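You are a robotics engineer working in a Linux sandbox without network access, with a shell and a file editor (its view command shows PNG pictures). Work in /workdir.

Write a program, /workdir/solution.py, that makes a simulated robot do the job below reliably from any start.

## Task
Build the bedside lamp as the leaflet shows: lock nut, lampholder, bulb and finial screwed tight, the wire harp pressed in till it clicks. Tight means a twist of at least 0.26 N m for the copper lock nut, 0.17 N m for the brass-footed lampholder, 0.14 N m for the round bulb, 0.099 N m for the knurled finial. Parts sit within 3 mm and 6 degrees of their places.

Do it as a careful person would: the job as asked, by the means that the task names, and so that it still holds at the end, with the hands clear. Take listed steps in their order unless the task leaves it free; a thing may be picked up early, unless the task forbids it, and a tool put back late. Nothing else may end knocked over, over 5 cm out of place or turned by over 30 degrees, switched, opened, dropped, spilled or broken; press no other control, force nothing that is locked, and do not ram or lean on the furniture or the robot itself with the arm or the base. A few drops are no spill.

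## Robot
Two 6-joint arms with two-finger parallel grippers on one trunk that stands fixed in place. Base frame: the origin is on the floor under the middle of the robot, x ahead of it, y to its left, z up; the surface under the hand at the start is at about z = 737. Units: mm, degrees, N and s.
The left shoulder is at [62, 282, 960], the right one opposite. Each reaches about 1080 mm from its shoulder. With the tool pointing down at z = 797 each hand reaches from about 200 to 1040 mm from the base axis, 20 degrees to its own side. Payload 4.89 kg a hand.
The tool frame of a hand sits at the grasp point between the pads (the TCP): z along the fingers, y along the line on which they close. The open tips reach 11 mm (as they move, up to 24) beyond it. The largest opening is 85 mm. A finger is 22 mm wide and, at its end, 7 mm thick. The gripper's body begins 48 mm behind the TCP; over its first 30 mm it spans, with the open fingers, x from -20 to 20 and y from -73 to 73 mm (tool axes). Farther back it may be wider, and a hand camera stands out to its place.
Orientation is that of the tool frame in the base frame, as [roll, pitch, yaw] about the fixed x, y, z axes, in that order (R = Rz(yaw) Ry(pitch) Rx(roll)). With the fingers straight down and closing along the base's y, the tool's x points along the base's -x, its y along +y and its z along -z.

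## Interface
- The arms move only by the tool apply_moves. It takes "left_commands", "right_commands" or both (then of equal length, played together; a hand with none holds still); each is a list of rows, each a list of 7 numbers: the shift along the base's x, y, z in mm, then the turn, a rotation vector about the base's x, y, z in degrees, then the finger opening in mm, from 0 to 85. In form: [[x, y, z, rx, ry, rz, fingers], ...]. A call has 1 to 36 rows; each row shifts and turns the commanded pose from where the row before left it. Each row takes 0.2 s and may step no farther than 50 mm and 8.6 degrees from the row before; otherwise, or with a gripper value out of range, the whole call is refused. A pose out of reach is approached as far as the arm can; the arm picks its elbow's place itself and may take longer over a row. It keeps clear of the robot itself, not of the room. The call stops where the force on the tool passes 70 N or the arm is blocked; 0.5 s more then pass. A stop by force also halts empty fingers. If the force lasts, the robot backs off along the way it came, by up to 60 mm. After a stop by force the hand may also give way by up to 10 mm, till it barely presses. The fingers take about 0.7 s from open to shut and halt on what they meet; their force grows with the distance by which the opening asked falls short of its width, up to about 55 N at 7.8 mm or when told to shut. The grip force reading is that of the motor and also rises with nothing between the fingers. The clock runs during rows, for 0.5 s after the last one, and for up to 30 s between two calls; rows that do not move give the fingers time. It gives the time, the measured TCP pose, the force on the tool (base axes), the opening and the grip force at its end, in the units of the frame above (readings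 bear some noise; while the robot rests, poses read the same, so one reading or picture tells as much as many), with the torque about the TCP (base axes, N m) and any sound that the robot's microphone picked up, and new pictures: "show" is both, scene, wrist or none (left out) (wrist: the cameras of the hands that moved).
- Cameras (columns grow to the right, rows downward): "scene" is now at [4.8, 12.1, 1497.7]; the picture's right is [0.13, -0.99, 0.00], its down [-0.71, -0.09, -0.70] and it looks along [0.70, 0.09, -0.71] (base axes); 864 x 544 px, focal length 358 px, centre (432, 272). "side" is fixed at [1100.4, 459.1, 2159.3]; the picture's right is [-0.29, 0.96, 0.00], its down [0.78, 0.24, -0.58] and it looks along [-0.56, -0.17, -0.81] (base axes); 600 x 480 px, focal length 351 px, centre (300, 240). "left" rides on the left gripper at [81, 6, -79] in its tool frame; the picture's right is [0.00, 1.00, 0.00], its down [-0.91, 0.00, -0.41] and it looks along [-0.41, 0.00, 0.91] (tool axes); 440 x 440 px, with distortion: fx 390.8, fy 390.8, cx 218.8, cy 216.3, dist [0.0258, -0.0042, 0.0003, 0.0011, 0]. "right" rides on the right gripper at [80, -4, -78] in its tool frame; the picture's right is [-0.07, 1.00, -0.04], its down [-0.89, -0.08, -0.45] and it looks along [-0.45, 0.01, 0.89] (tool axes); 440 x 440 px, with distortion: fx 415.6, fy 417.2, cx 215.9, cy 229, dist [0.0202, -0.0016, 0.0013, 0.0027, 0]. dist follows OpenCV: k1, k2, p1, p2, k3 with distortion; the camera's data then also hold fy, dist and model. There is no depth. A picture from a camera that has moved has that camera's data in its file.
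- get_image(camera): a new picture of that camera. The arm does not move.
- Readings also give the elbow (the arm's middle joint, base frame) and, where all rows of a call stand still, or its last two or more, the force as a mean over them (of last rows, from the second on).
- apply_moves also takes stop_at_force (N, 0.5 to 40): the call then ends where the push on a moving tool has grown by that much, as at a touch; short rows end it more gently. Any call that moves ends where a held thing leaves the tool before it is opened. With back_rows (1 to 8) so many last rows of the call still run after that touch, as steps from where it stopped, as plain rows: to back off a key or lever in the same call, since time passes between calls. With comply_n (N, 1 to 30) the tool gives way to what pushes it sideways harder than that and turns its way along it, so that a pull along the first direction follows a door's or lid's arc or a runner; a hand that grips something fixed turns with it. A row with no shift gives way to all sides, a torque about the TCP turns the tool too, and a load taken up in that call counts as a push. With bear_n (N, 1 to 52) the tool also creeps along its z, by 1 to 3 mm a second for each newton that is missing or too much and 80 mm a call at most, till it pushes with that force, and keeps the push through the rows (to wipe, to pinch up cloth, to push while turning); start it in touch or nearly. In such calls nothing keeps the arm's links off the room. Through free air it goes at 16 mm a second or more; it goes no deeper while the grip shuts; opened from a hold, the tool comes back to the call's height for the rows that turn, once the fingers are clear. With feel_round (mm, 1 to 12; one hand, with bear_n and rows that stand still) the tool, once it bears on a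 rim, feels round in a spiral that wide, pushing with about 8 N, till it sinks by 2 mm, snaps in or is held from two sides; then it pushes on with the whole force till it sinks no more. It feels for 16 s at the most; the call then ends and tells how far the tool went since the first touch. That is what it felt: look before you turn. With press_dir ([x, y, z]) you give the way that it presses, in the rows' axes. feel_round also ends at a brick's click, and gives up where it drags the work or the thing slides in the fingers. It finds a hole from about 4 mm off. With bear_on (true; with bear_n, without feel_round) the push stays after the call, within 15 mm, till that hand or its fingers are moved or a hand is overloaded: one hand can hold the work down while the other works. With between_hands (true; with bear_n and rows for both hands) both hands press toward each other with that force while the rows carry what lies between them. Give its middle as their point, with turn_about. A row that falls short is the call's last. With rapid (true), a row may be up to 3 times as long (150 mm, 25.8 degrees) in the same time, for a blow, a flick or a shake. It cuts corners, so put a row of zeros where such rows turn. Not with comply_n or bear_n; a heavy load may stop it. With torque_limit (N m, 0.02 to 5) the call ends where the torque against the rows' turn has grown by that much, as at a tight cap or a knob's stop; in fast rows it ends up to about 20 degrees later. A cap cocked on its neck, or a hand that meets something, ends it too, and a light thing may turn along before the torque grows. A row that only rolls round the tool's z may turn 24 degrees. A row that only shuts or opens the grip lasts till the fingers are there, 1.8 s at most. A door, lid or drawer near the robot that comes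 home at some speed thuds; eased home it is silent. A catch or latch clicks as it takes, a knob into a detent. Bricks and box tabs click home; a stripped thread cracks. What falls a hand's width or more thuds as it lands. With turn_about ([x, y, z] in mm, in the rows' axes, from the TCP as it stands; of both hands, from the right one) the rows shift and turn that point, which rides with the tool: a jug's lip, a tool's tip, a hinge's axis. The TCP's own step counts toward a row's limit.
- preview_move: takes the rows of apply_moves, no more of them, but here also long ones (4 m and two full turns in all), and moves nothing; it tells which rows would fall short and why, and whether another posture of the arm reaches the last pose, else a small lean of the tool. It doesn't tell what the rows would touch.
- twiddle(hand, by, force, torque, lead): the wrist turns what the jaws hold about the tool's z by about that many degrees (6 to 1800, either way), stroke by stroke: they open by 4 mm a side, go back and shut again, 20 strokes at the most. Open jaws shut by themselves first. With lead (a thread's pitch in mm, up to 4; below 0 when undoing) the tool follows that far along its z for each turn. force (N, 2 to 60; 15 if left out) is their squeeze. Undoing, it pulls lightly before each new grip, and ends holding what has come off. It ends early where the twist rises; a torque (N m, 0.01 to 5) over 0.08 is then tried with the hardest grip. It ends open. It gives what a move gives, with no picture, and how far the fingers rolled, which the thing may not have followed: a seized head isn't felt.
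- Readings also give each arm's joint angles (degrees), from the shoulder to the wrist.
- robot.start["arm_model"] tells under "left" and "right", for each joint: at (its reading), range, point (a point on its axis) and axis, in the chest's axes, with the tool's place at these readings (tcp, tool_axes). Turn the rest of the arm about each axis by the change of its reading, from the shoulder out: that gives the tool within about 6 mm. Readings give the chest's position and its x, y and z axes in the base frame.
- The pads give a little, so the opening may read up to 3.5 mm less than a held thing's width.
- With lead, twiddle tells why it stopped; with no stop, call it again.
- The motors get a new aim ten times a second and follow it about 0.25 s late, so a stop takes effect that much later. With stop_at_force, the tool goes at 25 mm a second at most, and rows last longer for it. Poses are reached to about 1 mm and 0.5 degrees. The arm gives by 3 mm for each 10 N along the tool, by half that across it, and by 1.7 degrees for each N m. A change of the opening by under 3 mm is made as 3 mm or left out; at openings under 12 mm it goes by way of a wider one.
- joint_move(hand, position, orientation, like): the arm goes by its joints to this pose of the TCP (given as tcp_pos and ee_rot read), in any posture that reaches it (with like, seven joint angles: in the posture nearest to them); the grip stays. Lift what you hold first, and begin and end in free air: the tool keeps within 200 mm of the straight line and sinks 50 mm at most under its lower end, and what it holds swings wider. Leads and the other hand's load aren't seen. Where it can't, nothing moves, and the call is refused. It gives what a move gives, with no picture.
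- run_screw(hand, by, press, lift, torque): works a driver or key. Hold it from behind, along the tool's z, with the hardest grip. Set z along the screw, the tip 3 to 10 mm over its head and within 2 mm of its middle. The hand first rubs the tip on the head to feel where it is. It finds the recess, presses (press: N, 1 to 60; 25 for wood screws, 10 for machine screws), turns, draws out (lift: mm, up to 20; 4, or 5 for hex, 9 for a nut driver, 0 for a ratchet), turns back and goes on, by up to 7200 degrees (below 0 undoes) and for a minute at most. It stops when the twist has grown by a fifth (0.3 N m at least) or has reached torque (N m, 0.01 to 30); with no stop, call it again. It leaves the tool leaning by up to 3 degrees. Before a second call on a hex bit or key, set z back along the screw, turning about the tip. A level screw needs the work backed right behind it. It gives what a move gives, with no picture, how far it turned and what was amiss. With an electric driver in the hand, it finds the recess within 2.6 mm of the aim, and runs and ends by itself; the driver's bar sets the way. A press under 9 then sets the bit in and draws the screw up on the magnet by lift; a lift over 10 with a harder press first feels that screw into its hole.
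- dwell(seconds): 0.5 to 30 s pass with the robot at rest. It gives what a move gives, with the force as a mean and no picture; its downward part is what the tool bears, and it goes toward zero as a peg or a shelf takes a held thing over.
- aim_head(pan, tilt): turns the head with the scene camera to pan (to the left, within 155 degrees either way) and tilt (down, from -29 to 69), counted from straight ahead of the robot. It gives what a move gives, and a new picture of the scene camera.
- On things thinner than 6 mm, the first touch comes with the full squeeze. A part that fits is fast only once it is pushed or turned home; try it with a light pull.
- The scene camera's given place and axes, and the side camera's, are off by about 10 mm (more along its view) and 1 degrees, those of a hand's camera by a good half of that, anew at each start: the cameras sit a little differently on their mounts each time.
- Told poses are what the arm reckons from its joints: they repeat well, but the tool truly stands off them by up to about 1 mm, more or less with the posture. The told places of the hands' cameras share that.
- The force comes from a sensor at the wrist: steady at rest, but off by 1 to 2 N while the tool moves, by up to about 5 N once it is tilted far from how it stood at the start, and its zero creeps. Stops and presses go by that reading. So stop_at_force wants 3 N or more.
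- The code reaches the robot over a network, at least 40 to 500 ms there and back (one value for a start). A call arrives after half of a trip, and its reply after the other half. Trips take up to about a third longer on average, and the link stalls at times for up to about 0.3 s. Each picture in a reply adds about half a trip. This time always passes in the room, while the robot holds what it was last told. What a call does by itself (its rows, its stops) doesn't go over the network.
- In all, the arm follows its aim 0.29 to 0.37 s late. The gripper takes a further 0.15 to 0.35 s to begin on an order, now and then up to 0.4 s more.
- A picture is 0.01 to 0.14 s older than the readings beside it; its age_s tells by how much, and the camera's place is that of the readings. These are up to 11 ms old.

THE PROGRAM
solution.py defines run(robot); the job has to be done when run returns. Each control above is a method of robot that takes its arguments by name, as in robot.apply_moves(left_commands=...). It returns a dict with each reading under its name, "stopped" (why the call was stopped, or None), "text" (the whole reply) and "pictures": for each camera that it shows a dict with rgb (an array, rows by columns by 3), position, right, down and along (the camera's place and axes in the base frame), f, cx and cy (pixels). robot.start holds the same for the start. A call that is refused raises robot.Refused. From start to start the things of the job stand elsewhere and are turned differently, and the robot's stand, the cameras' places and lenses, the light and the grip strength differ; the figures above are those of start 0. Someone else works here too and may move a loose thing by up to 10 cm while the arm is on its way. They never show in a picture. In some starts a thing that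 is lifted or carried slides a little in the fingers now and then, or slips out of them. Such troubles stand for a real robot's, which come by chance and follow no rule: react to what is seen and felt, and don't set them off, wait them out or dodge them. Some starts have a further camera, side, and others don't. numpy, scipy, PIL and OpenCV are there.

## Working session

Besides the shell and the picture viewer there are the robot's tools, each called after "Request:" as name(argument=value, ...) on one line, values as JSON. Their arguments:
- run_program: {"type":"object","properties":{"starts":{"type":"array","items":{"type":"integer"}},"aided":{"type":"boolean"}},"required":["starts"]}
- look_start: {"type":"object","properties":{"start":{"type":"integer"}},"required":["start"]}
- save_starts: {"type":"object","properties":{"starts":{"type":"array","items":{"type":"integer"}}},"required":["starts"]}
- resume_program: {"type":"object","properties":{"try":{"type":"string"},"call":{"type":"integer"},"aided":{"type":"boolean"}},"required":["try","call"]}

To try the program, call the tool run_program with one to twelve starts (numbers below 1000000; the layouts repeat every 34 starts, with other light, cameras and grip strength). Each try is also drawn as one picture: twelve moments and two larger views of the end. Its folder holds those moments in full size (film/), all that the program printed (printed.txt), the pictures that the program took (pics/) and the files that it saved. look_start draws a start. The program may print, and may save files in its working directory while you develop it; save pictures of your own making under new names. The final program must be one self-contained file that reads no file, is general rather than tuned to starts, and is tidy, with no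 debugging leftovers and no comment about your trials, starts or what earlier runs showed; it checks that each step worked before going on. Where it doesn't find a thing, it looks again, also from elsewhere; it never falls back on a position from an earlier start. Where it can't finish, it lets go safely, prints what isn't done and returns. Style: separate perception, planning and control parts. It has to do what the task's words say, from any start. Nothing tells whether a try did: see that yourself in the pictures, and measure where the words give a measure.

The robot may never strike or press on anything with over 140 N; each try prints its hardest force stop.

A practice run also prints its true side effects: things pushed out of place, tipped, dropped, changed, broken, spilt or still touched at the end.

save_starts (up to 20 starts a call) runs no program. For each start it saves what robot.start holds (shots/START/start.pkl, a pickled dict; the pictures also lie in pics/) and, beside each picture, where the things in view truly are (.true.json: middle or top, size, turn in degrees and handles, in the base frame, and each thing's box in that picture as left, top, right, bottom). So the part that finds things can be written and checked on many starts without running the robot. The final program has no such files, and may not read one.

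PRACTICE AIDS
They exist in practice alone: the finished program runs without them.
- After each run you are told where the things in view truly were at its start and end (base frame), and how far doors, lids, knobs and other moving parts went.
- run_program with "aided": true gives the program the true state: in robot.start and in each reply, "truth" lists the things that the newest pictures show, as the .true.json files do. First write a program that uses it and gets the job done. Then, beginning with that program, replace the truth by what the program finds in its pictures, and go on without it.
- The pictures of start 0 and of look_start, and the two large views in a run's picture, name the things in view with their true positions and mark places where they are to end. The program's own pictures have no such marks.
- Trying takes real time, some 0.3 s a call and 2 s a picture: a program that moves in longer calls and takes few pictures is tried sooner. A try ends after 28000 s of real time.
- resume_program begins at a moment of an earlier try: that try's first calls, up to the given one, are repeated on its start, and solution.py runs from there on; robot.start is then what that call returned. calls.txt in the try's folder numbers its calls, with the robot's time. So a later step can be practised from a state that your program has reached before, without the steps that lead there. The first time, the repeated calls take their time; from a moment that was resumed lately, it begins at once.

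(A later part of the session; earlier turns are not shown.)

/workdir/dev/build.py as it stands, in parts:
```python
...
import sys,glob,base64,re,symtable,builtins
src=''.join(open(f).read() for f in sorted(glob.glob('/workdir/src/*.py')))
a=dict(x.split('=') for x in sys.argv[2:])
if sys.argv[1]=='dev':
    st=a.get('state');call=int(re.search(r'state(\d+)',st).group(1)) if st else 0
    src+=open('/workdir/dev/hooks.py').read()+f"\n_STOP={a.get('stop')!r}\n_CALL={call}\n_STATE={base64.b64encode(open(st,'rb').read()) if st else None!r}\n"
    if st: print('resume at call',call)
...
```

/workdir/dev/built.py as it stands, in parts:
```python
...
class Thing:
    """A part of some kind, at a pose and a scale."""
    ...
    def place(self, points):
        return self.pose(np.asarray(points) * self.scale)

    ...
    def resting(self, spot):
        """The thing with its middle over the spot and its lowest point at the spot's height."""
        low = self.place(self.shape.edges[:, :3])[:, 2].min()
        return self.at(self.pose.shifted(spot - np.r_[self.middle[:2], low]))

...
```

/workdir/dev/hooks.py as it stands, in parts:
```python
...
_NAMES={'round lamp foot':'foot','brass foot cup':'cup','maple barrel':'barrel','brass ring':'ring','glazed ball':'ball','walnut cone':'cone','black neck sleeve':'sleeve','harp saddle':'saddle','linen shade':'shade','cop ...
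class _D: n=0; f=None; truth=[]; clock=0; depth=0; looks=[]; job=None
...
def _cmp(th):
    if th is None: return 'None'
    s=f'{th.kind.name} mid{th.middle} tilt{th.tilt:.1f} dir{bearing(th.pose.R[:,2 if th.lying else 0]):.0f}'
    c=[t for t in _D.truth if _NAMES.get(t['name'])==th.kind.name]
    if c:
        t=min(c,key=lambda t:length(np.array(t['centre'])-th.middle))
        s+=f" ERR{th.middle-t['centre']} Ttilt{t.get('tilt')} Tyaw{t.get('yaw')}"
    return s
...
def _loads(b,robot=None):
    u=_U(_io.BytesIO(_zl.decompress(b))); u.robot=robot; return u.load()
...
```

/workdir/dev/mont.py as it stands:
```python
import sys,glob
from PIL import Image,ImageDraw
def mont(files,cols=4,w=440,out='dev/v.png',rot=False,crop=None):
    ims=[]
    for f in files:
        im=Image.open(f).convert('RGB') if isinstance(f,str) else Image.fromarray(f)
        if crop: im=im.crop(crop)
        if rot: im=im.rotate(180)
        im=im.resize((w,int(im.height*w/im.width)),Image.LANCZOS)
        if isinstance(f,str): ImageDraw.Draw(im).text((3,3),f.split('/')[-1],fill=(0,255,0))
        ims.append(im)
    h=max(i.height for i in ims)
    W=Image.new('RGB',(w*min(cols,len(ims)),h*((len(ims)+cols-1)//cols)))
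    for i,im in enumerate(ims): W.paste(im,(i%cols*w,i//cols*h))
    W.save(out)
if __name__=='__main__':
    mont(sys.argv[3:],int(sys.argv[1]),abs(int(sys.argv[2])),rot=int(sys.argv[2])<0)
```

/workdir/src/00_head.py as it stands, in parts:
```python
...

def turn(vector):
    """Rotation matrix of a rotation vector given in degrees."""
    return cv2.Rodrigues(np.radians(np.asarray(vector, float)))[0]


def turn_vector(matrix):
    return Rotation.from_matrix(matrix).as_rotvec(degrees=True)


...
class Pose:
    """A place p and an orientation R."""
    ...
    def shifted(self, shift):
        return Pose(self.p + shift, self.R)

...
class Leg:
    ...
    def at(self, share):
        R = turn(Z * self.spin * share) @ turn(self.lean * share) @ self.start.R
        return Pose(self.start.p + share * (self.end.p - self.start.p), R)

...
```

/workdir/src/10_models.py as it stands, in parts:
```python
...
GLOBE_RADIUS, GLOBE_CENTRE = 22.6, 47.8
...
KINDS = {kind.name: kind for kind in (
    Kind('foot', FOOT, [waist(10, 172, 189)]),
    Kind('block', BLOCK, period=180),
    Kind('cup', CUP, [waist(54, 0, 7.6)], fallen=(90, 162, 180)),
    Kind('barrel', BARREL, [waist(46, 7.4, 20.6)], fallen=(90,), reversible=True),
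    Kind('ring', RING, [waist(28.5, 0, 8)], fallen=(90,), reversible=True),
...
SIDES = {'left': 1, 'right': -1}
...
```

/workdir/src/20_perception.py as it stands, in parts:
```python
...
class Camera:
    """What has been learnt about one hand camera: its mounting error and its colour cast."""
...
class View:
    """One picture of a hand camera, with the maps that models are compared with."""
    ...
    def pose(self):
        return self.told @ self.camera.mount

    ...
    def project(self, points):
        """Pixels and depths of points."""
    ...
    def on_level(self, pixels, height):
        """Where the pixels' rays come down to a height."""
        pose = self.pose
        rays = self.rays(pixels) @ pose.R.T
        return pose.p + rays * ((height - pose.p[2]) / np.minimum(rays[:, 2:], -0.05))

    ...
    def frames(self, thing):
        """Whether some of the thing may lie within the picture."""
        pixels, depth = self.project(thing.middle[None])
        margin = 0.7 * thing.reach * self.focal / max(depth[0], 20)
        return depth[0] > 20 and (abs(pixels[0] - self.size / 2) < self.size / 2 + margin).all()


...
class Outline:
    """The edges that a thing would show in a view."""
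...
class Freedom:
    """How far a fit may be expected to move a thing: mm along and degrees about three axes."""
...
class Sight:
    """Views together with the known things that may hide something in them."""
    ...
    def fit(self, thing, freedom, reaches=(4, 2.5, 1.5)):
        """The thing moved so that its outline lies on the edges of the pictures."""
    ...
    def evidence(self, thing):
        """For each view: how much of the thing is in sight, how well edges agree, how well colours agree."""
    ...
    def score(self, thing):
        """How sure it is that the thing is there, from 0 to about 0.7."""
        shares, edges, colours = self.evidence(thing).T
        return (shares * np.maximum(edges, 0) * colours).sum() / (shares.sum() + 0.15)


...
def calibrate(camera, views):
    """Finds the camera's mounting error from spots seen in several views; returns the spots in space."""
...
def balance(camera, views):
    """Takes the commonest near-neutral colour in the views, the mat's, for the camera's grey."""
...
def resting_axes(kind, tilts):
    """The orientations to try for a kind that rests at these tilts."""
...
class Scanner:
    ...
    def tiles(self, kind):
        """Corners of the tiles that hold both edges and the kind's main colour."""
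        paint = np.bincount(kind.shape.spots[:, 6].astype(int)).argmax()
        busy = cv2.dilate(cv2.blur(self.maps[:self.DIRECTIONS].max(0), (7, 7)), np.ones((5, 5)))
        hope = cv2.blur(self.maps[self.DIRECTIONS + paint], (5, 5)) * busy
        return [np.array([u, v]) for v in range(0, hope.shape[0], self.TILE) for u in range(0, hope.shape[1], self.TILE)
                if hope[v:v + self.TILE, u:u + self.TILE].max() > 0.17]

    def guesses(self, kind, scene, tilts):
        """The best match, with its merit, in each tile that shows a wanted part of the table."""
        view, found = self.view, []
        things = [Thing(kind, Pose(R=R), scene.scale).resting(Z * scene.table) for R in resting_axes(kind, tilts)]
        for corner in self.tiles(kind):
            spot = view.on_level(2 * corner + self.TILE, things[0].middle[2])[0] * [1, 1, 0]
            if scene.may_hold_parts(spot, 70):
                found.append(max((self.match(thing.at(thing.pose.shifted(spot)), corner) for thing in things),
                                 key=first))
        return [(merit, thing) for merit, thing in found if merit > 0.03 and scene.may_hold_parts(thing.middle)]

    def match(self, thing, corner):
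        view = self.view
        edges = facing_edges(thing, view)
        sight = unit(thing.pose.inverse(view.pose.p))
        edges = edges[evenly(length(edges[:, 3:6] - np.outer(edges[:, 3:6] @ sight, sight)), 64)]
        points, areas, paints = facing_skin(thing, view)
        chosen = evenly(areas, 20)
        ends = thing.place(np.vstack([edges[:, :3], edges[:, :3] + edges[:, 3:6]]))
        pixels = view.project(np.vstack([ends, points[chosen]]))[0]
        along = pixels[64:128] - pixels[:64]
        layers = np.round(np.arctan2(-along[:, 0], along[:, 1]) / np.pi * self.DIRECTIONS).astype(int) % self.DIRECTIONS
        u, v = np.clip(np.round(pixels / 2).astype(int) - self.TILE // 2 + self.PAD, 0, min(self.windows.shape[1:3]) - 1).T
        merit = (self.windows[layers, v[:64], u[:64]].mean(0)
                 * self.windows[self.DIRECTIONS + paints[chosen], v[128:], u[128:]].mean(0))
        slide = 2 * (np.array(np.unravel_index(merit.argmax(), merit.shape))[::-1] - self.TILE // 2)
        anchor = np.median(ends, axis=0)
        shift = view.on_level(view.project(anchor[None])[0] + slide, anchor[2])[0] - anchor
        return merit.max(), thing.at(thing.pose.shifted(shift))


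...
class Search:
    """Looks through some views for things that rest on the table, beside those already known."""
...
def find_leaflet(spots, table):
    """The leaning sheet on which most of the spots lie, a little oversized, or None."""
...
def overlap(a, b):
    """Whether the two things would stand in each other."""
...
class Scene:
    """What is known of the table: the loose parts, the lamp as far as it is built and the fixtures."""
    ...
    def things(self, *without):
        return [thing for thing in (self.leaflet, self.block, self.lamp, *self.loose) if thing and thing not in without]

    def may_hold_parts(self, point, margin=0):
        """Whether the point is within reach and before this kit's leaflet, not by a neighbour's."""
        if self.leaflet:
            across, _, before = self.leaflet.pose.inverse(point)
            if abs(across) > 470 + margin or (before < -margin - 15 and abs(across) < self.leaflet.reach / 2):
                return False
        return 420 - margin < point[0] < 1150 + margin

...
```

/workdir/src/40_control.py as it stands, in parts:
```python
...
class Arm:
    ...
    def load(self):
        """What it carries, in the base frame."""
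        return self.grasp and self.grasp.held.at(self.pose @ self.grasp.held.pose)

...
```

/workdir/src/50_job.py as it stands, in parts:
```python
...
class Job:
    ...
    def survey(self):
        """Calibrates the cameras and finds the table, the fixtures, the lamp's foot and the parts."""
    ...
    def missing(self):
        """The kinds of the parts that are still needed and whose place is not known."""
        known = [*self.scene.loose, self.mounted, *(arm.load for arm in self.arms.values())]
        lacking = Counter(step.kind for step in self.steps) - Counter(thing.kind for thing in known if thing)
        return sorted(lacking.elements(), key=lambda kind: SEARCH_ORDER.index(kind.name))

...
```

```bash
cd /workdir && head -50 runs/017_start40/log.txt | cut -c1-220; ls runs/017_start40 runs/017_start40/pics | head -30; cat runs/017_start40/pics/*right.json | head -c 900; cat dev/t4.py
```

```text
   0    0.0 > survey 
   0    0.0 > sweep 
   1    2.7     l10 d[-189.6  172.7    6.4    0.     0.     0. ] g85.0  -> [ 479.7  459.9 1090.1] F[ 0.4 -0.1 -0.6] Tz-0.01 w85.1 0.0N 
   2    5.4     r10 d[112.9 261.2  45.6  -1.6   8.8  20. ] g85.0  -> [ 665.1   35.3 1047.3] F[ 0.4 -0.9  0. ] Tz-0.03 w85.1 0.0N 
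   3    5.4 < look right (0.0s)
   4    7.7     r 7 d[  24.9 -145.3   -0.3    0.1    1.1  -30.1] g85.0  -> [ 689.8 -110.9 1046.9] F[ 0.1  0.2 -0.2] Tz-0.02 w85.1 0.0N 
   5    7.7 < look right (0.0s)
   6    9.9     r 7 d[   0.2 -149.1    0.1   -0.4   -0.2   20.1] g85.0  -> [ 690.3 -259.7 1046.4] F[ 1.  -0.3  0.9] Tz-0.03 w85.1 0.1N 
   7    9.9 < look right (0.0s)
   8   12.1     r 7 d[134.7  -0.3   0.6   2.3  -9.6   5.3] g85.0  -> [ 824.8 -259.9 1047.4] F[-0.2  0.1  0.4] Tz-0.01 w85.1 0.0N 
   9   12.1 < look right (0.0s)
  10   14.4     r 7 d[-14.8 149.9  -0.4   0.1  -0.1 -25.4] g85.0  -> [ 809.9 -110.  1047. ] F[ 1.  -0.3  0.6] Tz-0.02 w85.1 0.0N 
  11   14.4 < look right (0.0s)
  12   16.6     r 7 d[-54.9 130.    0.    0.2  -3.1  25.2] g85.0  -> [ 755.2   19.8 1047.1] F[ 1.2 -0.2  0.9] Tz0.02 w85.1 0.1N 
  13   16.6 < look right (0.0s)
  14   19.2     r 9 d[  34.8 -224.8   -0.1   10.8  -18.7   29.9] g85.0  -> [ 790.  -204.9 1046.9] F[0.8 1.2 1.1] Tz0.04 w85.1 0.1N 
  15   19.2 < look right (0.0s)
  16   22.1     r10 d[-90.  249.9   0.1   1.8  -4.5 -45. ] g85.0  -> [ 699.5   45.6 1046.8] F[1.4 0.4 0.8] Tz0.05 w85.1 0.0N 
  17   22.1 < look right (0.0s)
  18   24.5     r 8 d[ 25.5  69.4   0.2   3.2  11.4 -31.9] g85.0  -> [ 725.   114.7 1046.6] F[1.3 0.  0.5] Tz0.00 w85.1 0.0N 
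  19   24.5 < look right (0.0s)
  20   28.9     r18 d[-245.  -574.7   43.4    5.    16.9   31.6] g85.0  -> [ 480.9 -460.2 1090.8] F[ 0.2 -0.1  0.6] Tz-0.01 w85.1 0.1N 
  21   32.2     l13 d[ 215.2 -324.7  -43.1    1.6    8.8  -20. ] g85.0  -> [ 694.7  135.2 1046.7] F[-0.5  0.2 -0.2] Tz0.00 w85.1 0.0N 
  22   32.2 < look left (0.0s)
  23   34.5     l 7 d[ -4.7 144.8   0.3   0.2   0.8  29.9] g85.0  -> [ 690.2  280.1 1047. ] F[-0.1 -0.7  0.1] Tz-0.01 w85.1 0.1N 
  24   34.5 < look left (0.0s)
  25   36.7     l 7 d[ -0.2 149.9   0.   -0.4   0.3 -19.9] g85.0  -> [ 690.3  430.3 1047. ] F[-0.1 -0.5 -0.2] Tz-0.01 w85.1 0.1N 
  26   36.7 < look left (0.0s)
  27   38.9     l 7 d[134.7  -0.3   0.   -2.1  -9.9  -5.1] g85.0  -> [ 824.7  429.2 1047.4] F[0.3 0.3 0. ] Tz0.00 w85.1 0.1N 
  28   38.9 < look left (0.0s)
  29   41.1     l 7 d[ -14.7 -149.2   -0.4   -0.1   -0.1   25.1] g85.0  -> [ 809.6  280.5 1047.4] F[-0.1  0.1 -0.1] Tz-0.01 w85.1 0.0N 
  30   41.1 < look left (0.0s)
  31   43.4     l 7 d[ -24.6 -130.5   -0.4    0.1   -2.9  -24.9] g85.0  -> [ 786.1  150.  1046.3] F[0.1 0.2 0.1] Tz0.01 w85.1 0.2N 
  32   43.4 < look left (0.0s)
  33   46.0     l 9 d[  3.9 225.    0.7 -11.  -18.9 -29.9] g85.0  -> [ 789.5  375.2 1047.7] F[ 0.5 -0.1  0.3] Tz0.01 w85.1 0.0N 
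  34   46.0 < look left (0.0s)
  35   48.8     l10 d[ -59.5 -250.2   -0.7   -2.    -4.3   45. ] g85.0  -> [ 729.5  124.8 1046.5] F[ 1.4  0.3 -0.2] Tz0.01 w85.1 0.0N 
  36   48.8 < look left (0.0s)
  37   51.3     l 8 d[ 25.5 -69.8   0.5  -3.2  11.4  31.9] g85.0  -> [ 754.7   55.2 1046.7] F[ 0.5  0.4 -0.2] Tz0.01 w85.1 0.0N 
  38   51.3 < look left (0.0s)
  38   51.3 < find foot 0.11 foot mid[917.1 208.5 849. ] tilt0.0 dir0 ERR[ 59.1 185.5  12. ] Ttilt0 Tyaw11.0 (6.4s)
  38   51.3 !!SNAG in survey the lamp's foot is not to be seen
  38   51.3 > survey 
  38   51.3 > sweep 
  39   64.1     l15 d[-274.7  404.8   43.3   -4.8   17.   -31.9] g85.0  -> [ 480.6  459.7 1090.4] F[ 0.6 -0.4  0. ] Tz0.01 w85.1 0.0N 
  40   68.0     r16 d[184.4 495.  -43.7  -1.8   9.1  20.1] g85.0  -> [ 665.    35.1 1046.6] F[ 0.1 -1.  -0.2] Tz-0.04 w85.1 0.0N 
  41   68.0 < look right (0.0s)
  42   70.2     r 7 d[  25.  -145.1    0.4    0.1    0.9  -29.8] g85.0  -> [ 690.  -110.1 1047.2] F[ 0.3 -0.4  0.3] Tz-0.02 w85.1 0.1N 
  43   70.2 < look right (0.0s)
  44   72.5     r 7 d[   0.  -149.9   -0.2    0.1   -0.3   20. ] g85.0  -> [ 689.8 -260.1 1047.2] F[0.  0.5 0.7] Tz-0.01 w85.1 0.1N 
runs/017_start40:
calls.txt
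film
film.png
log.txt
looks.pk
pics
printed.txt
solution.py
state0268_end.pk

runs/017_start40/pics:
000_left.json
000_left.png
000_right.json
000_right.png
000_scene.json
000_scene.png
000_side.json
000_side.png
004_right.json
004_right.png
006_right.json
006_right.png
008_right.json
008_right.png
011_right.json
011_right.png
013_right.json
013_right.png
{"position": [473.7, -228.2, 1079.1], "right": [0.0053, 0.9999, 0.0185], "down": [0.9138, -0.0122, 0.4058], "along": [0.406, 0.0148, -0.9137], "f": 335.0, "cx": 219.2, "cy": 215.7, "fy": 335.2, "dist": [0.0822, -0.0162, -0.0006, -0.0013, 0], "model": "radial", "age_s": 0.098}{"position": [604.0, 11.1, 1136.3], "right": [-0.3376, 0.9412, 0.0132], "down": [0.91, 0.3227, 0.26], "along": [0.2404, 0.0999, -0.9655], "f": 335.0, "cx": 219.2, "cy": 215.7, "fy": 335.2, "dist": [0.0822, -0.0162, -0.0006, -0.0013, 0], "model": "radial", "age_s": 0.102}{"position": [626.7, -102.0, 1137.3], "right": [0.1827, 0.9828, 0.0237], "down": [0.9539, -0.183, 0.2377], "along": [0.238, -0.0209, -0.9711], "f": 335.0, "cx": 219.2, "cy": 215.7, "fy": 335.2, "dist": [0.0822, -0.0162, -0.0006, -0.0013, 0], "model": "radial", "age_s": 0.106}{"position": [627.3, -272.0, 1136.7], "right": [-0.1614, 0.9868, 0.0133], "dofrom data import *
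from multiprocessing import Pool
cv2.setNumThreads(1)
def one(run):
    V,T,cams=load(run);G=[Thing(KINDS[n],Pose(p,R),s) for n,p,R,s in pickle.load(open(run+'/gt.pkl','rb'))]
    out=f'{run[14:]:2}';t0=time.time();sc=Scene();sc.leaflet=find_leaflet(np.vstack([c.spots for c in cams.values()]),737)
    S=Search(V,[sc.leaflet]);f=S.find(KINDS['foot'],sc,(0,),Freedom((15,15,10),scale=.04))[0][1];sc.table,sc.scale=f.pose.p[2],f.scale;S.claim(f);got=[f]
    s0=G[0].scale;z0=np.mean([t['centre'][2]-KINDS[n].shape.middle[2]*s0 for n,t in T if t['tilt']==0 and n!='harp']);o2=f'{run[14:]:2} dz {sc.table-z0:.1f} ds {(sc.scale/s0-1)*100:.1f}'
    for n in 'shade block harp cup barrel ball cone nut ring ring holder bulb saddle sleeve finial'.split():
        k=KINDS[n];F=[harp_in(got[-1],S.sight)] if n=='harp' else S.find(k,sc,k.rests)
        gs=[g for g in G if g.kind is k];ok=lambda t:any(length(t.middle-g.middle)<4 and angle_between(t.pose.axis,g.pose.axis)<15 for g in gs)
        good=max([s for s,t in F if ok(t)],default=0);bad=max([s for s,t in F if not ok(t)],default=0)
        out+=f" {n[:4]} {good*100:2.0f}/{bad*100:2.0f}{'!' if good<bad*1.2 else ' '}";S.claim(F[0][1]);got.append(F[0][1])
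    up=[t for t in got if t.kind.name in 'foot cup barrel ball cone nut ring sleeve shade'.split()]
    for h,c in cams.items():
        W=[v for v in V if v.camera is c];m0=c.mount.p;z,s=adjust(c,W,up,got);E=[]
        for t in up:
            if len(Sight(W).evidence(t))>2:
                m=Sight(W).fit(Thing(t.kind,t.pose,s).resting(np.r_[t.middle[:2],z]),Freedom((3,3,0))).middle;E.append(min((m-u['centre'] for n,u in T),key=length)[:2])
        o2+=f' | {h} dm {(c.mount.p-m0).round(1)} dz {z-z0:.1f} ds {(s/s0-1)*100:.1f} err {np.mean(E,0).round(1)}'
    lf=[t for v in V for t in v.l['truth'] if t['name']=='leaflet' and abs(t['centre'][1]-100)<250]
    return out+f' {time.time()-t0:.0f}s',o2+f" leaf {sc.leaflet.pose.inverse(lf[0]['centre']).round()} {sc.leaflet.shape.points[:,0].max():.0f} {lf[0]['size']}"
R=Pool(2).map(one,RUNS);print('\n'.join(r[0] for r in R));print('\n'.join(r[1] for r in R))
```

```bash
cd /workdir && cat > dev/rl.py <<'EOF'
"""load a hooked run: R=Run('017_start40'); R.views(lo,hi), R.state(n)"""
import sys,glob,os,json,time,re
sys.path.insert(0,'/workdir/dev')
from mont import mont
_src=''.join(open(f).read() for f in sorted(glob.glob('/workdir/src/*.py')))+open('/workdir/dev/hooks.py').read()
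open(f'/tmp/hk{os.getpid()}.py','w').write(_src);os.replace(f'/tmp/hk{os.getpid()}.py','/workdir/dev/hooked.py')
from hooked import *
import hooked as H
cv2.setNumThreads(1)
np.set_printoptions(suppress=True,precision=2,linewidth=170)
class Run:
    def __init__(s,name):
        s.dir=glob.glob(f'/workdir/runs/{name}')[0];s.name=s.dir.split('/')[-1];s.looks=H._loads(open(s.dir+'/looks.pk','rb').read())
        s.pics=sorted((f for f in glob.glob(s.dir+'/pics/*.png') if '/000_' not in f),key=lambda f:int(f.split('/')[-1].split('_')[0]))
        s.states={int(re.search(r'state(\d+)',f).group(1)):f for f in glob.glob(s.dir+'/state*.pk')}
        s.cams={h:Camera() for h in SIDES}
    def state(s,n):
        job=H._loads(open(s.states[max([k for k in s.states if k<=n] or [min(s.states)])],'rb').read());s.cams={h:a.camera for h,a in job.arms.items()};return job
    def views(s,lo,hi=None):
        V=[]
        for l,f in zip(s.looks,s.pics):
            if lo<=l['n']<=(hi or lo):
                p=json.load(open(f[:-3]+'json'));p['rgb']=cv2.imread(f)[...,::-1]
                v=View(p,s.cams[l['hand']],l['tool'],l['opening'],l['held'] and l['held'].at(l['tool']@l['held'].pose));v.l=l;v.file=f;V.append(v);H._D.truth=l['truth']
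        return V
def overlay(view,things,centre=None,N=400,covers=(),gain=1.5,half=None):
    th=things[0] if things else None;px,d=view.project((th.middle if centre is None else np.array(centre,float))[None]);half=(half or th.reach*1.15)*view.focal[0]/d[0];z=N/2/half
    M=np.array([[-z,0,N/2+z*px[0,0]],[0,-z,N/2+z*px[0,1]]])
    im=cv2.warpAffine(view.rgb,M,(N,N),flags=cv2.INTER_CUBIC);im=np.clip(255*(im/255.)**(1/gain),0,255).astype('u1')
    for t,c in zip(things,itertools.cycle([(255,0,255),(0,255,0),(0,128,255)])):
        for p in Outline(t,view,covers).pixels@M[:,:2].T+M[:,2]:
            u,v=int(round(p[0])),int(round(p[1]))
            if 0<u<N-1 and 0<v<N-1: im[v-1:v+1,u-1:u+1]=c
    return im
def truth(view,name): return [t for t in view.l['truth'] if H._NAMES.get(t['name'])==name]
EOF
cat > /tmp/a.py <<'EOF'
from rl import *
R=Run('017_start40');V=R.views(0,38)
mont([v.file for v in V],6,300,rot=True)
sc=Scene();bc={c:[v for v in V if v.camera is c] for c in R.cams.values()}
spots=np.vstack([calibrate(*p) for p in bc.items()]);[balance(*p) for p in bc.items()]
for c in bc: print(c.mount.p,turn_vector(c.mount.R),np.exp(c.grey))
sc.leaflet=find_leaflet(spots,737);print(len(spots),(spots[:,2]>752).sum(),sc.leaflet.pose.p,sc.leaflet.pose.R,sc.leaflet.reach)
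print([t for t in V[4].l['truth'] if t['name']=='leaflet'])
EOF
export OMP_NUM_THREADS=1 PYTHONPATH=/workdir/dev; python3 /tmp/a.py
```

```text
Traceback (most recent call last):
  File "/tmp/a.py", line 1, in <module>
    from rl import *
  File "/workdir/dev/rl.py", line 7, in <module>
    from hooked import *
  File "/workdir/dev/hooked.py", line 13, in <module>
    import cv2
ModuleNotFoundError: No module named 'cv2'
```

View /workdir/dev/v.png

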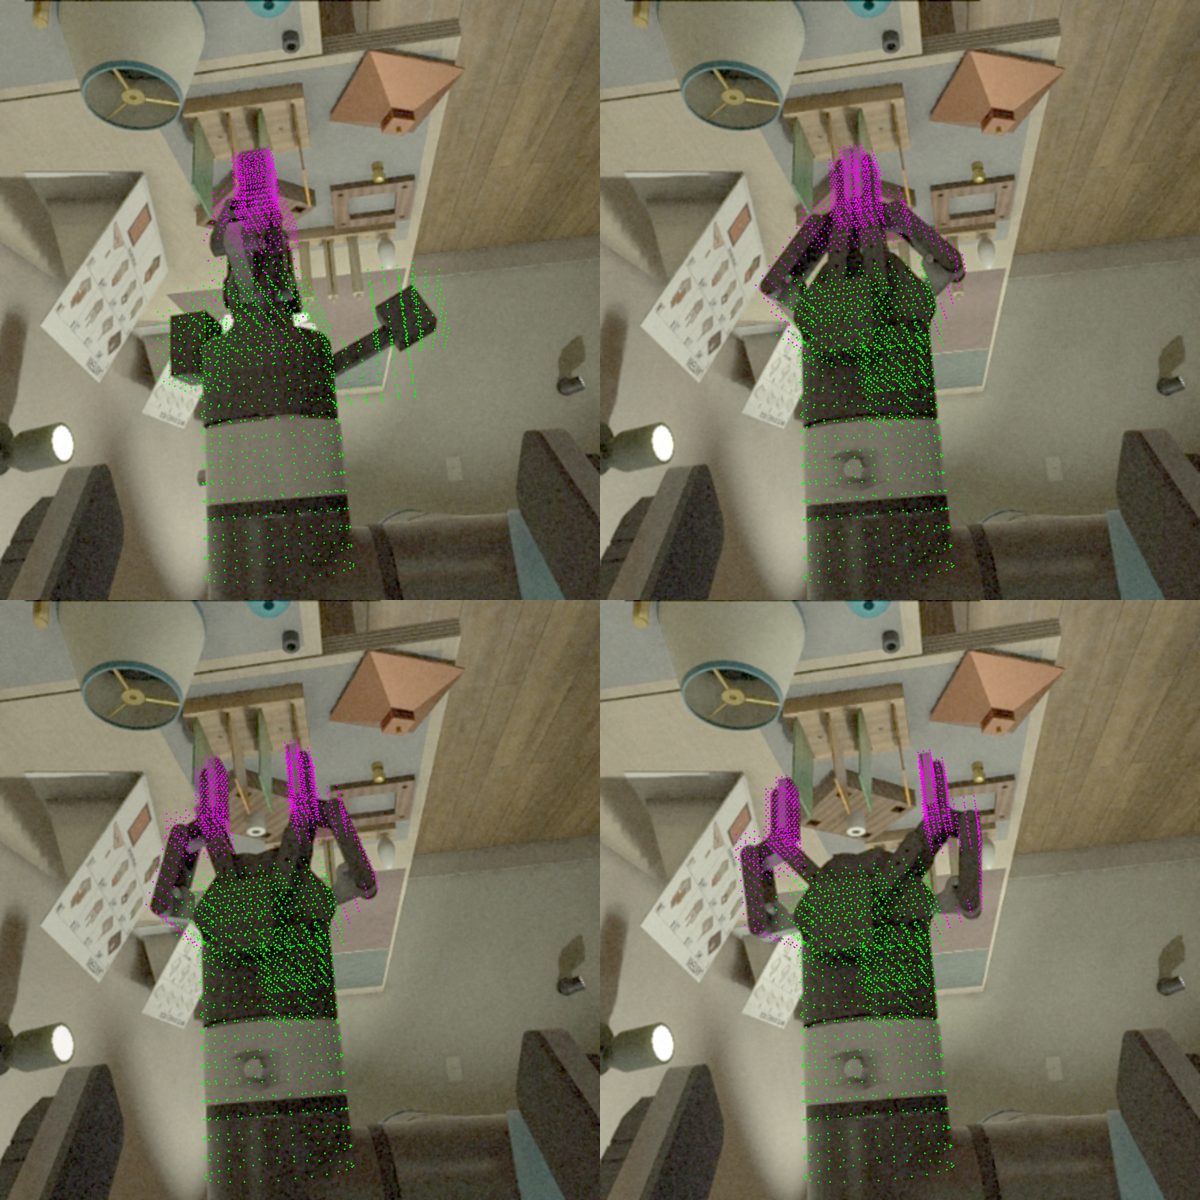

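```bash
cd /workdir && cat > dev/py <<'EOF'
#!/bin/sh
cd /workdir; OMP_NUM_THREADS=1 PYTHONPATH=/workdir/dev:$PYTHONPATH exec python3 "$@"
EOF
chmod +x dev/py; dev/py /tmp/a.py
```

```text
[-1.51  0.03 -2.12] [-0.06  0.37  0.24] [121.18 103.32  93.57]
[-1.86  0.44  3.72] [-0.39 -0.17 -0.29] [119.7  118.83 102.68]
1483 1413 [1002.45   49.17  737.  ] [[-0.03  0.5  -0.87]
 [-1.   -0.01  0.02]
 [ 0.    0.87  0.5 ]] 279.53236108425943
[]
```

View /workdir/dev/v.png

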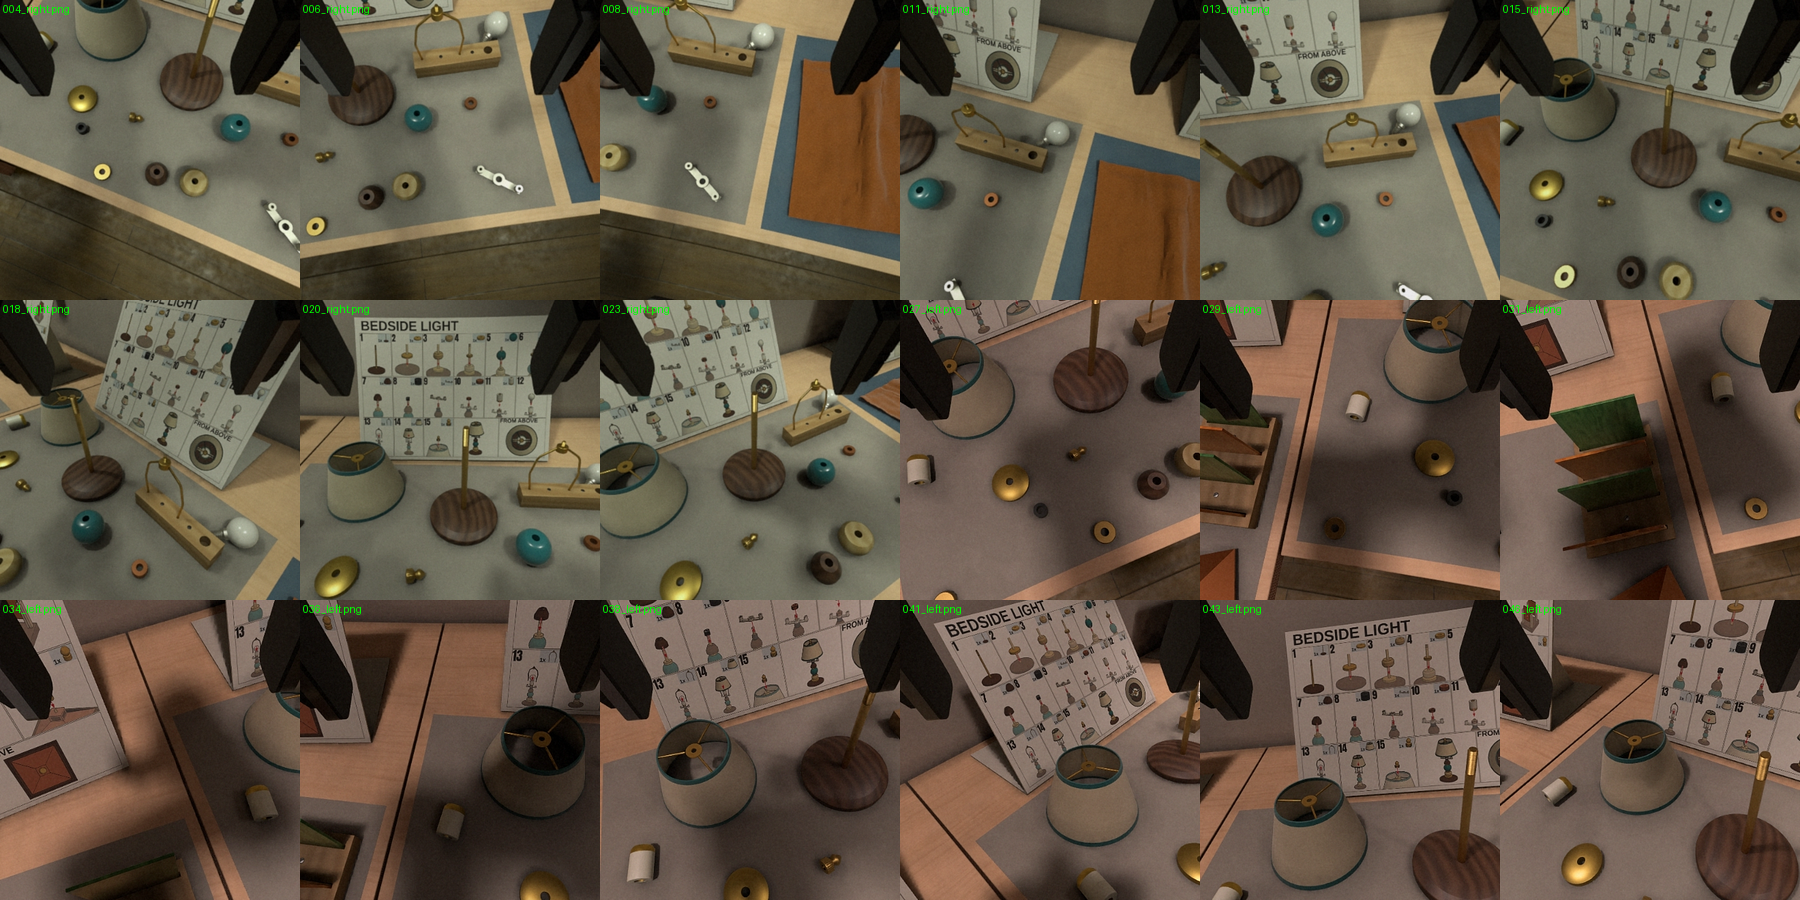

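```bash
cd /workdir && cat >> /tmp/a.py <<'EOF'
S=Search(V,sc.things());k=KINDS['foot']
G=[g for s in S.scanners for g in s.guesses(k,sc,(0,))]
for m,t in sorted(G,key=first,reverse=True)[:12]: print(round(m,2),t.pose.p,overlap(t,sc.leaflet))
t=Thing(k,Pose((858,23,748)),.94);print(S.sight.evidence(t));t=S.sight.fit(t,Freedom((15,15,10),scale=.04));print(t.pose.p,t.scale,S.sight.evidence(t))
EOF
dev/py /tmp/a.py
```

```text
[-1.51  0.03 -2.12] [-0.06  0.37  0.24] [121.18 103.32  93.57]
[-1.86  0.44  3.72] [-0.39 -0.17 -0.29] [119.7  118.83 102.68]
1483 1413 [1002.45   49.17  737.  ] [[-0.03  0.5  -0.87]
 [-1.   -0.01  0.02]
 [ 0.    0.87  0.5 ]] 279.53236108425943
[]
0.14 [997.22 397.58 737.  ] False
0.14 [977.56 446.08 737.  ] False
0.13 [669.48 339.61 737.  ] False
0.12 [913.35 446.42 737.  ] False
0.12 [691.15 338.5  737.  ] False
0.12 [933.22 453.18 737.  ] False
0.11 [913.12 450.11 737.  ] False
0.11 [905.97 514.19 737.  ] False
0.11 [874.78 450.47 737.  ] False
0.11 [904.1  220.54 737.  ] False
0.1 [688.4  344.57 737.  ] False
0.1 [907.9  206.11 737.  ] False
[[0.9  0.79 0.83]
 [0.47 0.71 0.78]
 [0.   0.6  0.35]
 [0.17 0.6  0.71]
 [0.95 0.77 0.73]
 [0.97 0.73 0.8 ]
 [0.98 0.65 0.73]
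 [0.94 0.7  0.83]
 [0.94 0.66 0.84]
 [0.9  0.54 0.77]
 [0.91 0.51 0.71]
 [0.53 0.65 0.78]
 [0.63 0.51 0.81]
 [0.83 0.55 0.77]]
[858.57  24.21 748.99] 0.9303118265434731 [[0.92 0.82 0.83]
 [0.45 0.83 0.78]
 [0.   0.89 0.38]
 [0.17 0.78 0.74]
 [0.95 0.78 0.73]
 [0.97 0.76 0.8 ]
 [0.98 0.72 0.74]
 [0.92 0.8  0.84]
 [0.96 0.77 0.86]
 [0.9  0.79 0.8 ]
 [0.95 0.66 0.71]
 [0.54 0.74 0.78]
 [0.64 0.8  0.86]
 [0.86 0.77 0.78]]
```

```bash
cd /workdir && cat >> /tmp/a.py <<'EOF'
print('---')
for s in S.scanners[:6]:
    m,g=s.match(t,None);print(m,g.pose.p,len(s.tiles(k)),sc.may_hold_parts(t.middle),[ (round(m,2),g.pose.p) for m,g in s.guesses(k,sc,(0,))][:5])
print(list(resting_axes(k,(0,))))
EOF
dev/py /tmp/a.py | sed -n '/---/,$p'
```

```text
---
0.55412346 [855.9   23.35 748.99] 23 True [(np.float32(0.06), array([606.97, -91.4 , 737.  ])), (np.float32(0.03), array([556.48, -76.23, 737.  ])), (np.float32(0.04), array([539.91,  -5.97, 737.  ])), (np.float32(0.04), array([538.72, 137.63, 737.  ])), (np.float32(0.04), array([ 650.76, -110.91,  737.  ]))]
0.2423919 [858.15  21.83 748.99] 23 True [(np.float32(0.05), array([ 550.68, -218.27,  737.  ])), (np.float32(0.04), array([ 534.06, -176.55,  737.  ])), (np.float32(0.03), array([556.87, -84.28, 737.  ])), (np.float32(0.03), array([544.16,  17.86, 737.  ])), (np.float32(0.05), array([629.08,  41.78, 737.  ]))]
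0.0042480496 [807.65  11.41 748.99] 23 True [(np.float32(0.04), array([ 547.95, -329.2 ,  737.  ])), (np.float32(0.05), array([ 548.56, -323.08,  737.  ])), (np.float32(0.03), array([ 550.78, -176.38,  737.  ])), (np.float32(0.03), array([ 619.31, -323.73,  737.  ])), (np.float32(0.05), array([ 669.71, -232.93,  737.  ]))]
0.122576505 [862.15  21.19 748.99] 22 True [(np.float32(0.04), array([ 763.38, -233.94,  737.  ])), (np.float32(0.04), array([ 723.82, -211.25,  737.  ])), (np.float32(0.05), array([ 821.21, -212.25,  737.  ])), (np.float32(0.06), array([ 810.44, -213.59,  737.  ])), (np.float32(0.04), array([ 926.84, -216.49,  737.  ]))]
0.5448441 [858.57  24.21 748.99] 21 True [(np.float32(0.03), array([ 736.52, -205.62,  737.  ])), (np.float32(0.03), array([ 737.55, -208.86,  737.  ])), (np.float32(0.04), array([ 809.12, -213.72,  737.  ])), (np.float32(0.04), array([826.32, -92.05, 737.  ])), (np.float32(0.04), array([ 829.37, -158.71,  737.  ]))]
0.64266723 [858.57  24.21 748.99] 20 True [(np.float32(0.03), array([677.67,  67.67, 737.  ])), (np.float32(0.04), array([817.26, -95.87, 737.  ])), (np.float32(0.05), array([ 845.53, -146.38,  737.  ])), (np.float32(0.03), array([773.15, 174.18, 737.  ])), (np.float32(0.06), array([ 926.94, -162.53,  737.  ]))]
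[array([[1., 0., 0.],
       [0., 1., 0.],
       [0., 0., 1.]])]
```

```bash
cd /workdir && cat > dev/ed.py <<'EOF'
import glob
def rep(old,new,count=1):
    hits=[f for f in sorted(glob.glob('/workdir/src/*.py'))+['/workdir/dev/hooks.py'] if old in open(f).read()]
    n=sum(open(f).read().count(old) for f in hits)
    if n!=count and count: print('!!! found',n,'times:',old[:90]); return
    for f in hits: s=open(f).read(); open(f,'w').write(s.replace(old,new))
def redef(start,new):
    "replace the def/class block that begins with this text"
    hits=[f for f in sorted(glob.glob('/workdir/src/*.py')) if '\n'+start in open(f).read()]
    if len(hits)!=1 or open(hits[0]).read().count('\n'+start)!=1: print('!!! block',len(hits),start); return
    L=open(hits[0]).read().split('\n');i=next(k for k,l in enumerate(L) if l.startswith(start));ind=len(start)-len(start.lstrip());j=i+1
    while j<len(L) and (not L[j].strip() or len(L[j])-len(L[j].lstrip())>ind): j+=1
    if new:
        while not L[j-1].strip(): j-=1
    L[i:j]=new.strip('\n').split('\n') if new else []
    open(hits[0],'w').write('\n'.join(L))
EOF
dev/py - <<'EOF'
from ed import *
redef("    def guesses(self",'''
    def guesses(self, kind, scene, tilts):
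        """The best match, with its merit, in each tile that shows a wanted part of the table."""
        found = []
        things = [Thing(kind, Pose(R=R), scene.scale).resting(Z * scene.table) for R in resting_axes(kind, tilts)]
        height = things[0].place(kind.shape.spots[:, :3])[:, 2].mean()
        for corner in self.tiles(kind):
            spot = self.view.on_level(2 * corner + self.TILE, height)[0]
            if scene.may_hold_parts(spot, 70):
                matches = [self.match(thing.at(thing.pose.shifted(level(spot)))) for thing in things]
                found.append(max(matches, key=first))
        return [(merit, thing) for merit, thing in found if merit > 0.03 and scene.may_hold_parts(thing.middle)]
''')
rep("def match(self, thing, corner):","def match(self, thing):")
rep("def turn(vector):",'''def level(v):
    """The part of a vector that lies in the table's plane."""
    return v * [1, 1, 0]


def turn(vector):''')
EOF
cat > dev/t9.py <<'EOF'
"offline survey on the first 18 views of hooked runs"
from rl import *
from multiprocessing import Pool
class Fake:
    start={}
def one(name):
    R=Run(name);job=Job(Fake());R.cams={h:a.camera for h,a in job.arms.items()};V=R.views(0,40)[:18];out=[name]
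    H._D.truth=[t for v in V for t in v.l['truth']]
    job.sweep=lambda:V
    job.confirm=lambda d:out.append('doubt '+' '.join(t.kind.name for t in d));job.restock=lambda:out.append('missing '+' '.join(k.name for k in job.missing()))
    t0=time.time();job.survey();sc=job.scene
    out.append(f'table {sc.table:.1f} s {sc.scale:.3f} {time.time()-t0:.0f}s')
    return ' | '.join(out)+''.join(f'\n   {Sight(V,sc.things(t)).score(t):.2f} '+H._cmp(t) for t in sc.things(sc.leaflet))
if __name__=='__main__': print('\n'.join(Pool(2).map(one,sys.argv[1:])))
EOF
dev/py dev/t9.py 017_start40 017_start41
```

```text
017_start40 | doubt finial | missing  | table 749.2 s 0.937 41s
   0.67 block mid[ 891.48 -157.06  763.84] tilt0.0 dir88
   0.60 foot mid[858.45  23.44 837.74] tilt0.0 dir0 ERR[0.45 0.44 0.74] Ttilt0 Tyaw11.0
   0.58 shade mid[917.12 207.58 794.19] tilt0.0 dir80 ERR[0.12 0.58 1.19] Ttilt0 Tyaw81.0
   0.50 harp mid[ 893.77 -128.93  816.99] tilt1.1 dir-92 ERR[-0.23  1.07  0.99] Ttilt1 Tyaw-92.0
   0.64 cup mid[758.28 199.91 754.07] tilt0.0 dir0 ERR[0.28 0.91 0.07] Ttilt0 Tyaw33.0
   0.69 barrel mid[678.85 -35.41 761.86] tilt0.0 dir0 ERR[ 0.85  0.59 -0.14] Ttilt0 Tyaw23.0
   0.64 ball mid[788.87 -72.36 768.79] tilt0.0 dir0 ERR[-0.13  0.64 -0.21] Ttilt0 Tyaw149.0
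   0.60 cone mid[672.84  25.63 761.14] tilt0.0 dir0 ERR[0.84 0.63 0.14] Ttilt0 Tyaw-88.0
   0.72 nut mid[ 806.4  -167.43  753.25] tilt0.0 dir0 ERR[0.4  0.57 0.25] Ttilt0 Tyaw72.0
   0.58 ring mid[645.11 112.39 752.94] tilt0.0 dir0 ERR[0.11 0.39 0.94] Ttilt0 Tyaw122.0
   0.53 ring mid[652.15 327.92 752.97] tilt0.0 dir0 ERR[0.15 0.92 0.97] Ttilt0 Tyaw124.0
   0.23 bulb mid[ 934.69 -235.92  772.05] tilt107.0 dir-27 ERR[-2.31 -2.92  7.05] Ttilt70 Tyaw168.0
   0.31 lampholder mid[829.91 312.05 763.29] tilt90.3 dir169 ERR[0.91 1.05 0.29] Ttilt90 Tyaw169.0
   0.42 saddle mid[ 663.52 -185.06  756.26] tilt0.0 dir52 ERR[0.52 0.94 0.26] Ttilt0 Tyaw52.0
   0.51 sleeve mid[703.97 176.19 755.42] tilt0.0 dir0 ERR[-0.03  1.19  0.42] Ttilt0 Tyaw-115.0
   0.25 finial mid[755.53  92.86 756.41] tilt99.6 dir-78 ERR[ 0.53 -0.14  0.41] Ttilt100 Tyaw12.0
017_start41 | doubt saddle finial | missing  | table 749.3 s 0.956 43s
   0.61 block mid[874.65 -49.04 764.44] tilt0.0 dir94
   0.48 foot mid[816.48 127.5  840.13] tilt0.0 dir0 ERR[0.48 0.5  0.13] Ttilt0 Tyaw-71.0
   0.48 shade mid[793.16 389.42 794.46] tilt0.0 dir10 ERR[ 0.16  0.42 -0.54] Ttilt0 Tyaw-110.0
   0.42 harp mid[874.14 -20.19 818.85] tilt1.0 dir-86 ERR[0.14 0.81 1.85] Ttilt1 Tyaw-86.0
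   0.76 cup mid[838.18 257.36 754.38] tilt0.0 dir0 ERR[ 0.18  0.36 -0.62] Ttilt0 Tyaw-12.0
   0.79 barrel mid[631.04  28.33 762.41] tilt0.0 dir0 ERR[0.04 0.33 0.41] Ttilt0 Tyaw45.0
   0.49 ball mid[601.21 287.53 770.21] tilt0.0 dir0 ERR[0.21 0.53 0.21] Ttilt0 Tyaw-98.0
   0.49 cone mid[600.93 364.95 761.69] tilt0.0 dir0 ERR[-0.07 -0.05  0.69] Ttilt0 Tyaw-147.0
   0.77 nut mid[683.11 243.82 753.67] tilt0.0 dir0 ERR[ 0.11 -0.18 -0.33] Ttilt0 Tyaw-163.0
   0.65 ring mid[902.67 164.23 753.06] tilt0.0 dir0 ERR[-0.33  0.23  0.06] Ttilt0 Tyaw-155.0
   0.64 ring mid[753.03  -8.88 753.23] tilt0.0 dir0 ERR[0.03 0.12 0.23] Ttilt0 Tyaw110.0
   0.56 bulb mid[778.5  -87.69 765.47] tilt71.0 dir-154 ERR[-0.5   0.31  0.47] Ttilt70 Tyaw-12.0
   0.34 lampholder mid[672.73 438.49 763.94] tilt90.5 dir-136 ERR[ 0.73 -0.51 -0.06] Ttilt90 Tyaw44.0
   0.17 saddle mid[751.47 616.48 756.97] tilt0.0 dir93 ERR[-185.53  791.48   -0.03] Ttilt0 Tyaw156.0
   0.40 sleeve mid[740.69 249.63 755.7 ] tilt0.0 dir0 ERR[ 0.69 -0.37 -0.3 ] Ttilt0 Tyaw-82.0
   0.19 finial mid[815.31  -0.62 756.71] tilt100.0 dir-19 ERR[ 0.31 -0.62  0.71] Ttilt100 Tyaw71.0
```

```bash
cd /workdir && cat > /tmp/a.py <<'EOF'
from rl import *
import json
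out=[]
for i in range(40):
    T={}
    for f in glob.glob(f'shots/{i}/pics/*.true.json'):
        j=json.load(open(f));j=j if isinstance(j,list) else j.get('things',j)
        for t in j:
            if t['name']=='round bulb': T=t
    out.append((i,T.get('tilt')))
print(out)
R=Run('017_start40');V=R.views(0,38);bc={c:[v for v in V if v.camera is c] for c in R.cams.values()}
[calibrate(*p) for p in bc.items()];[balance(*p) for p in bc.items()]
k=KINDS['bulb']
def mk(d,t,c=(938.5,-241.5,770)):
    Rr=turn(Z*d)@turn(Y*t);return Thing(k,Pose(np.array(c)-Rr@Z*GLOBE_CENTRE*.937,Rr),.937)
a=Sight(V).fit(mk(-55,71),Freedom((4,4,2)),(8,4,2));print(a.handle)
W=[v for v in V if v.frames(a) and len(Outline(a,v).points)>30]
mont([overlay(v,[],a.middle,300,half=60) for v in W][:6]+[overlay(v,[a,mk(-27,107,a.handle)],N=300,half=60) for v in W][:6],6,300)
EOF
dev/py /tmp/a.py
```

```text
[(0, 70), (1, 70), (2, 70), (3, 70), (4, 70), (5, 70), (6, 70), (7, 70), (8, 70), (9, 69), (10, 70), (11, 107), (12, 107), (13, 70), (14, 50), (15, 70), (16, 69), (17, 70), (18, 70), (19, 70), (20, 70), (21, 70), (22, 70), (23, 72), (24, 70), (25, 70), (26, 70), (27, 70), (28, 70), (29, 70), (30, 70), (31, 70), (32, 70), (33, 70), (34, 70), (35, 70), (36, 107), (37, 107), (38, 70), (39, 70)]
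[ 944.06 -240.31  768.45]
```

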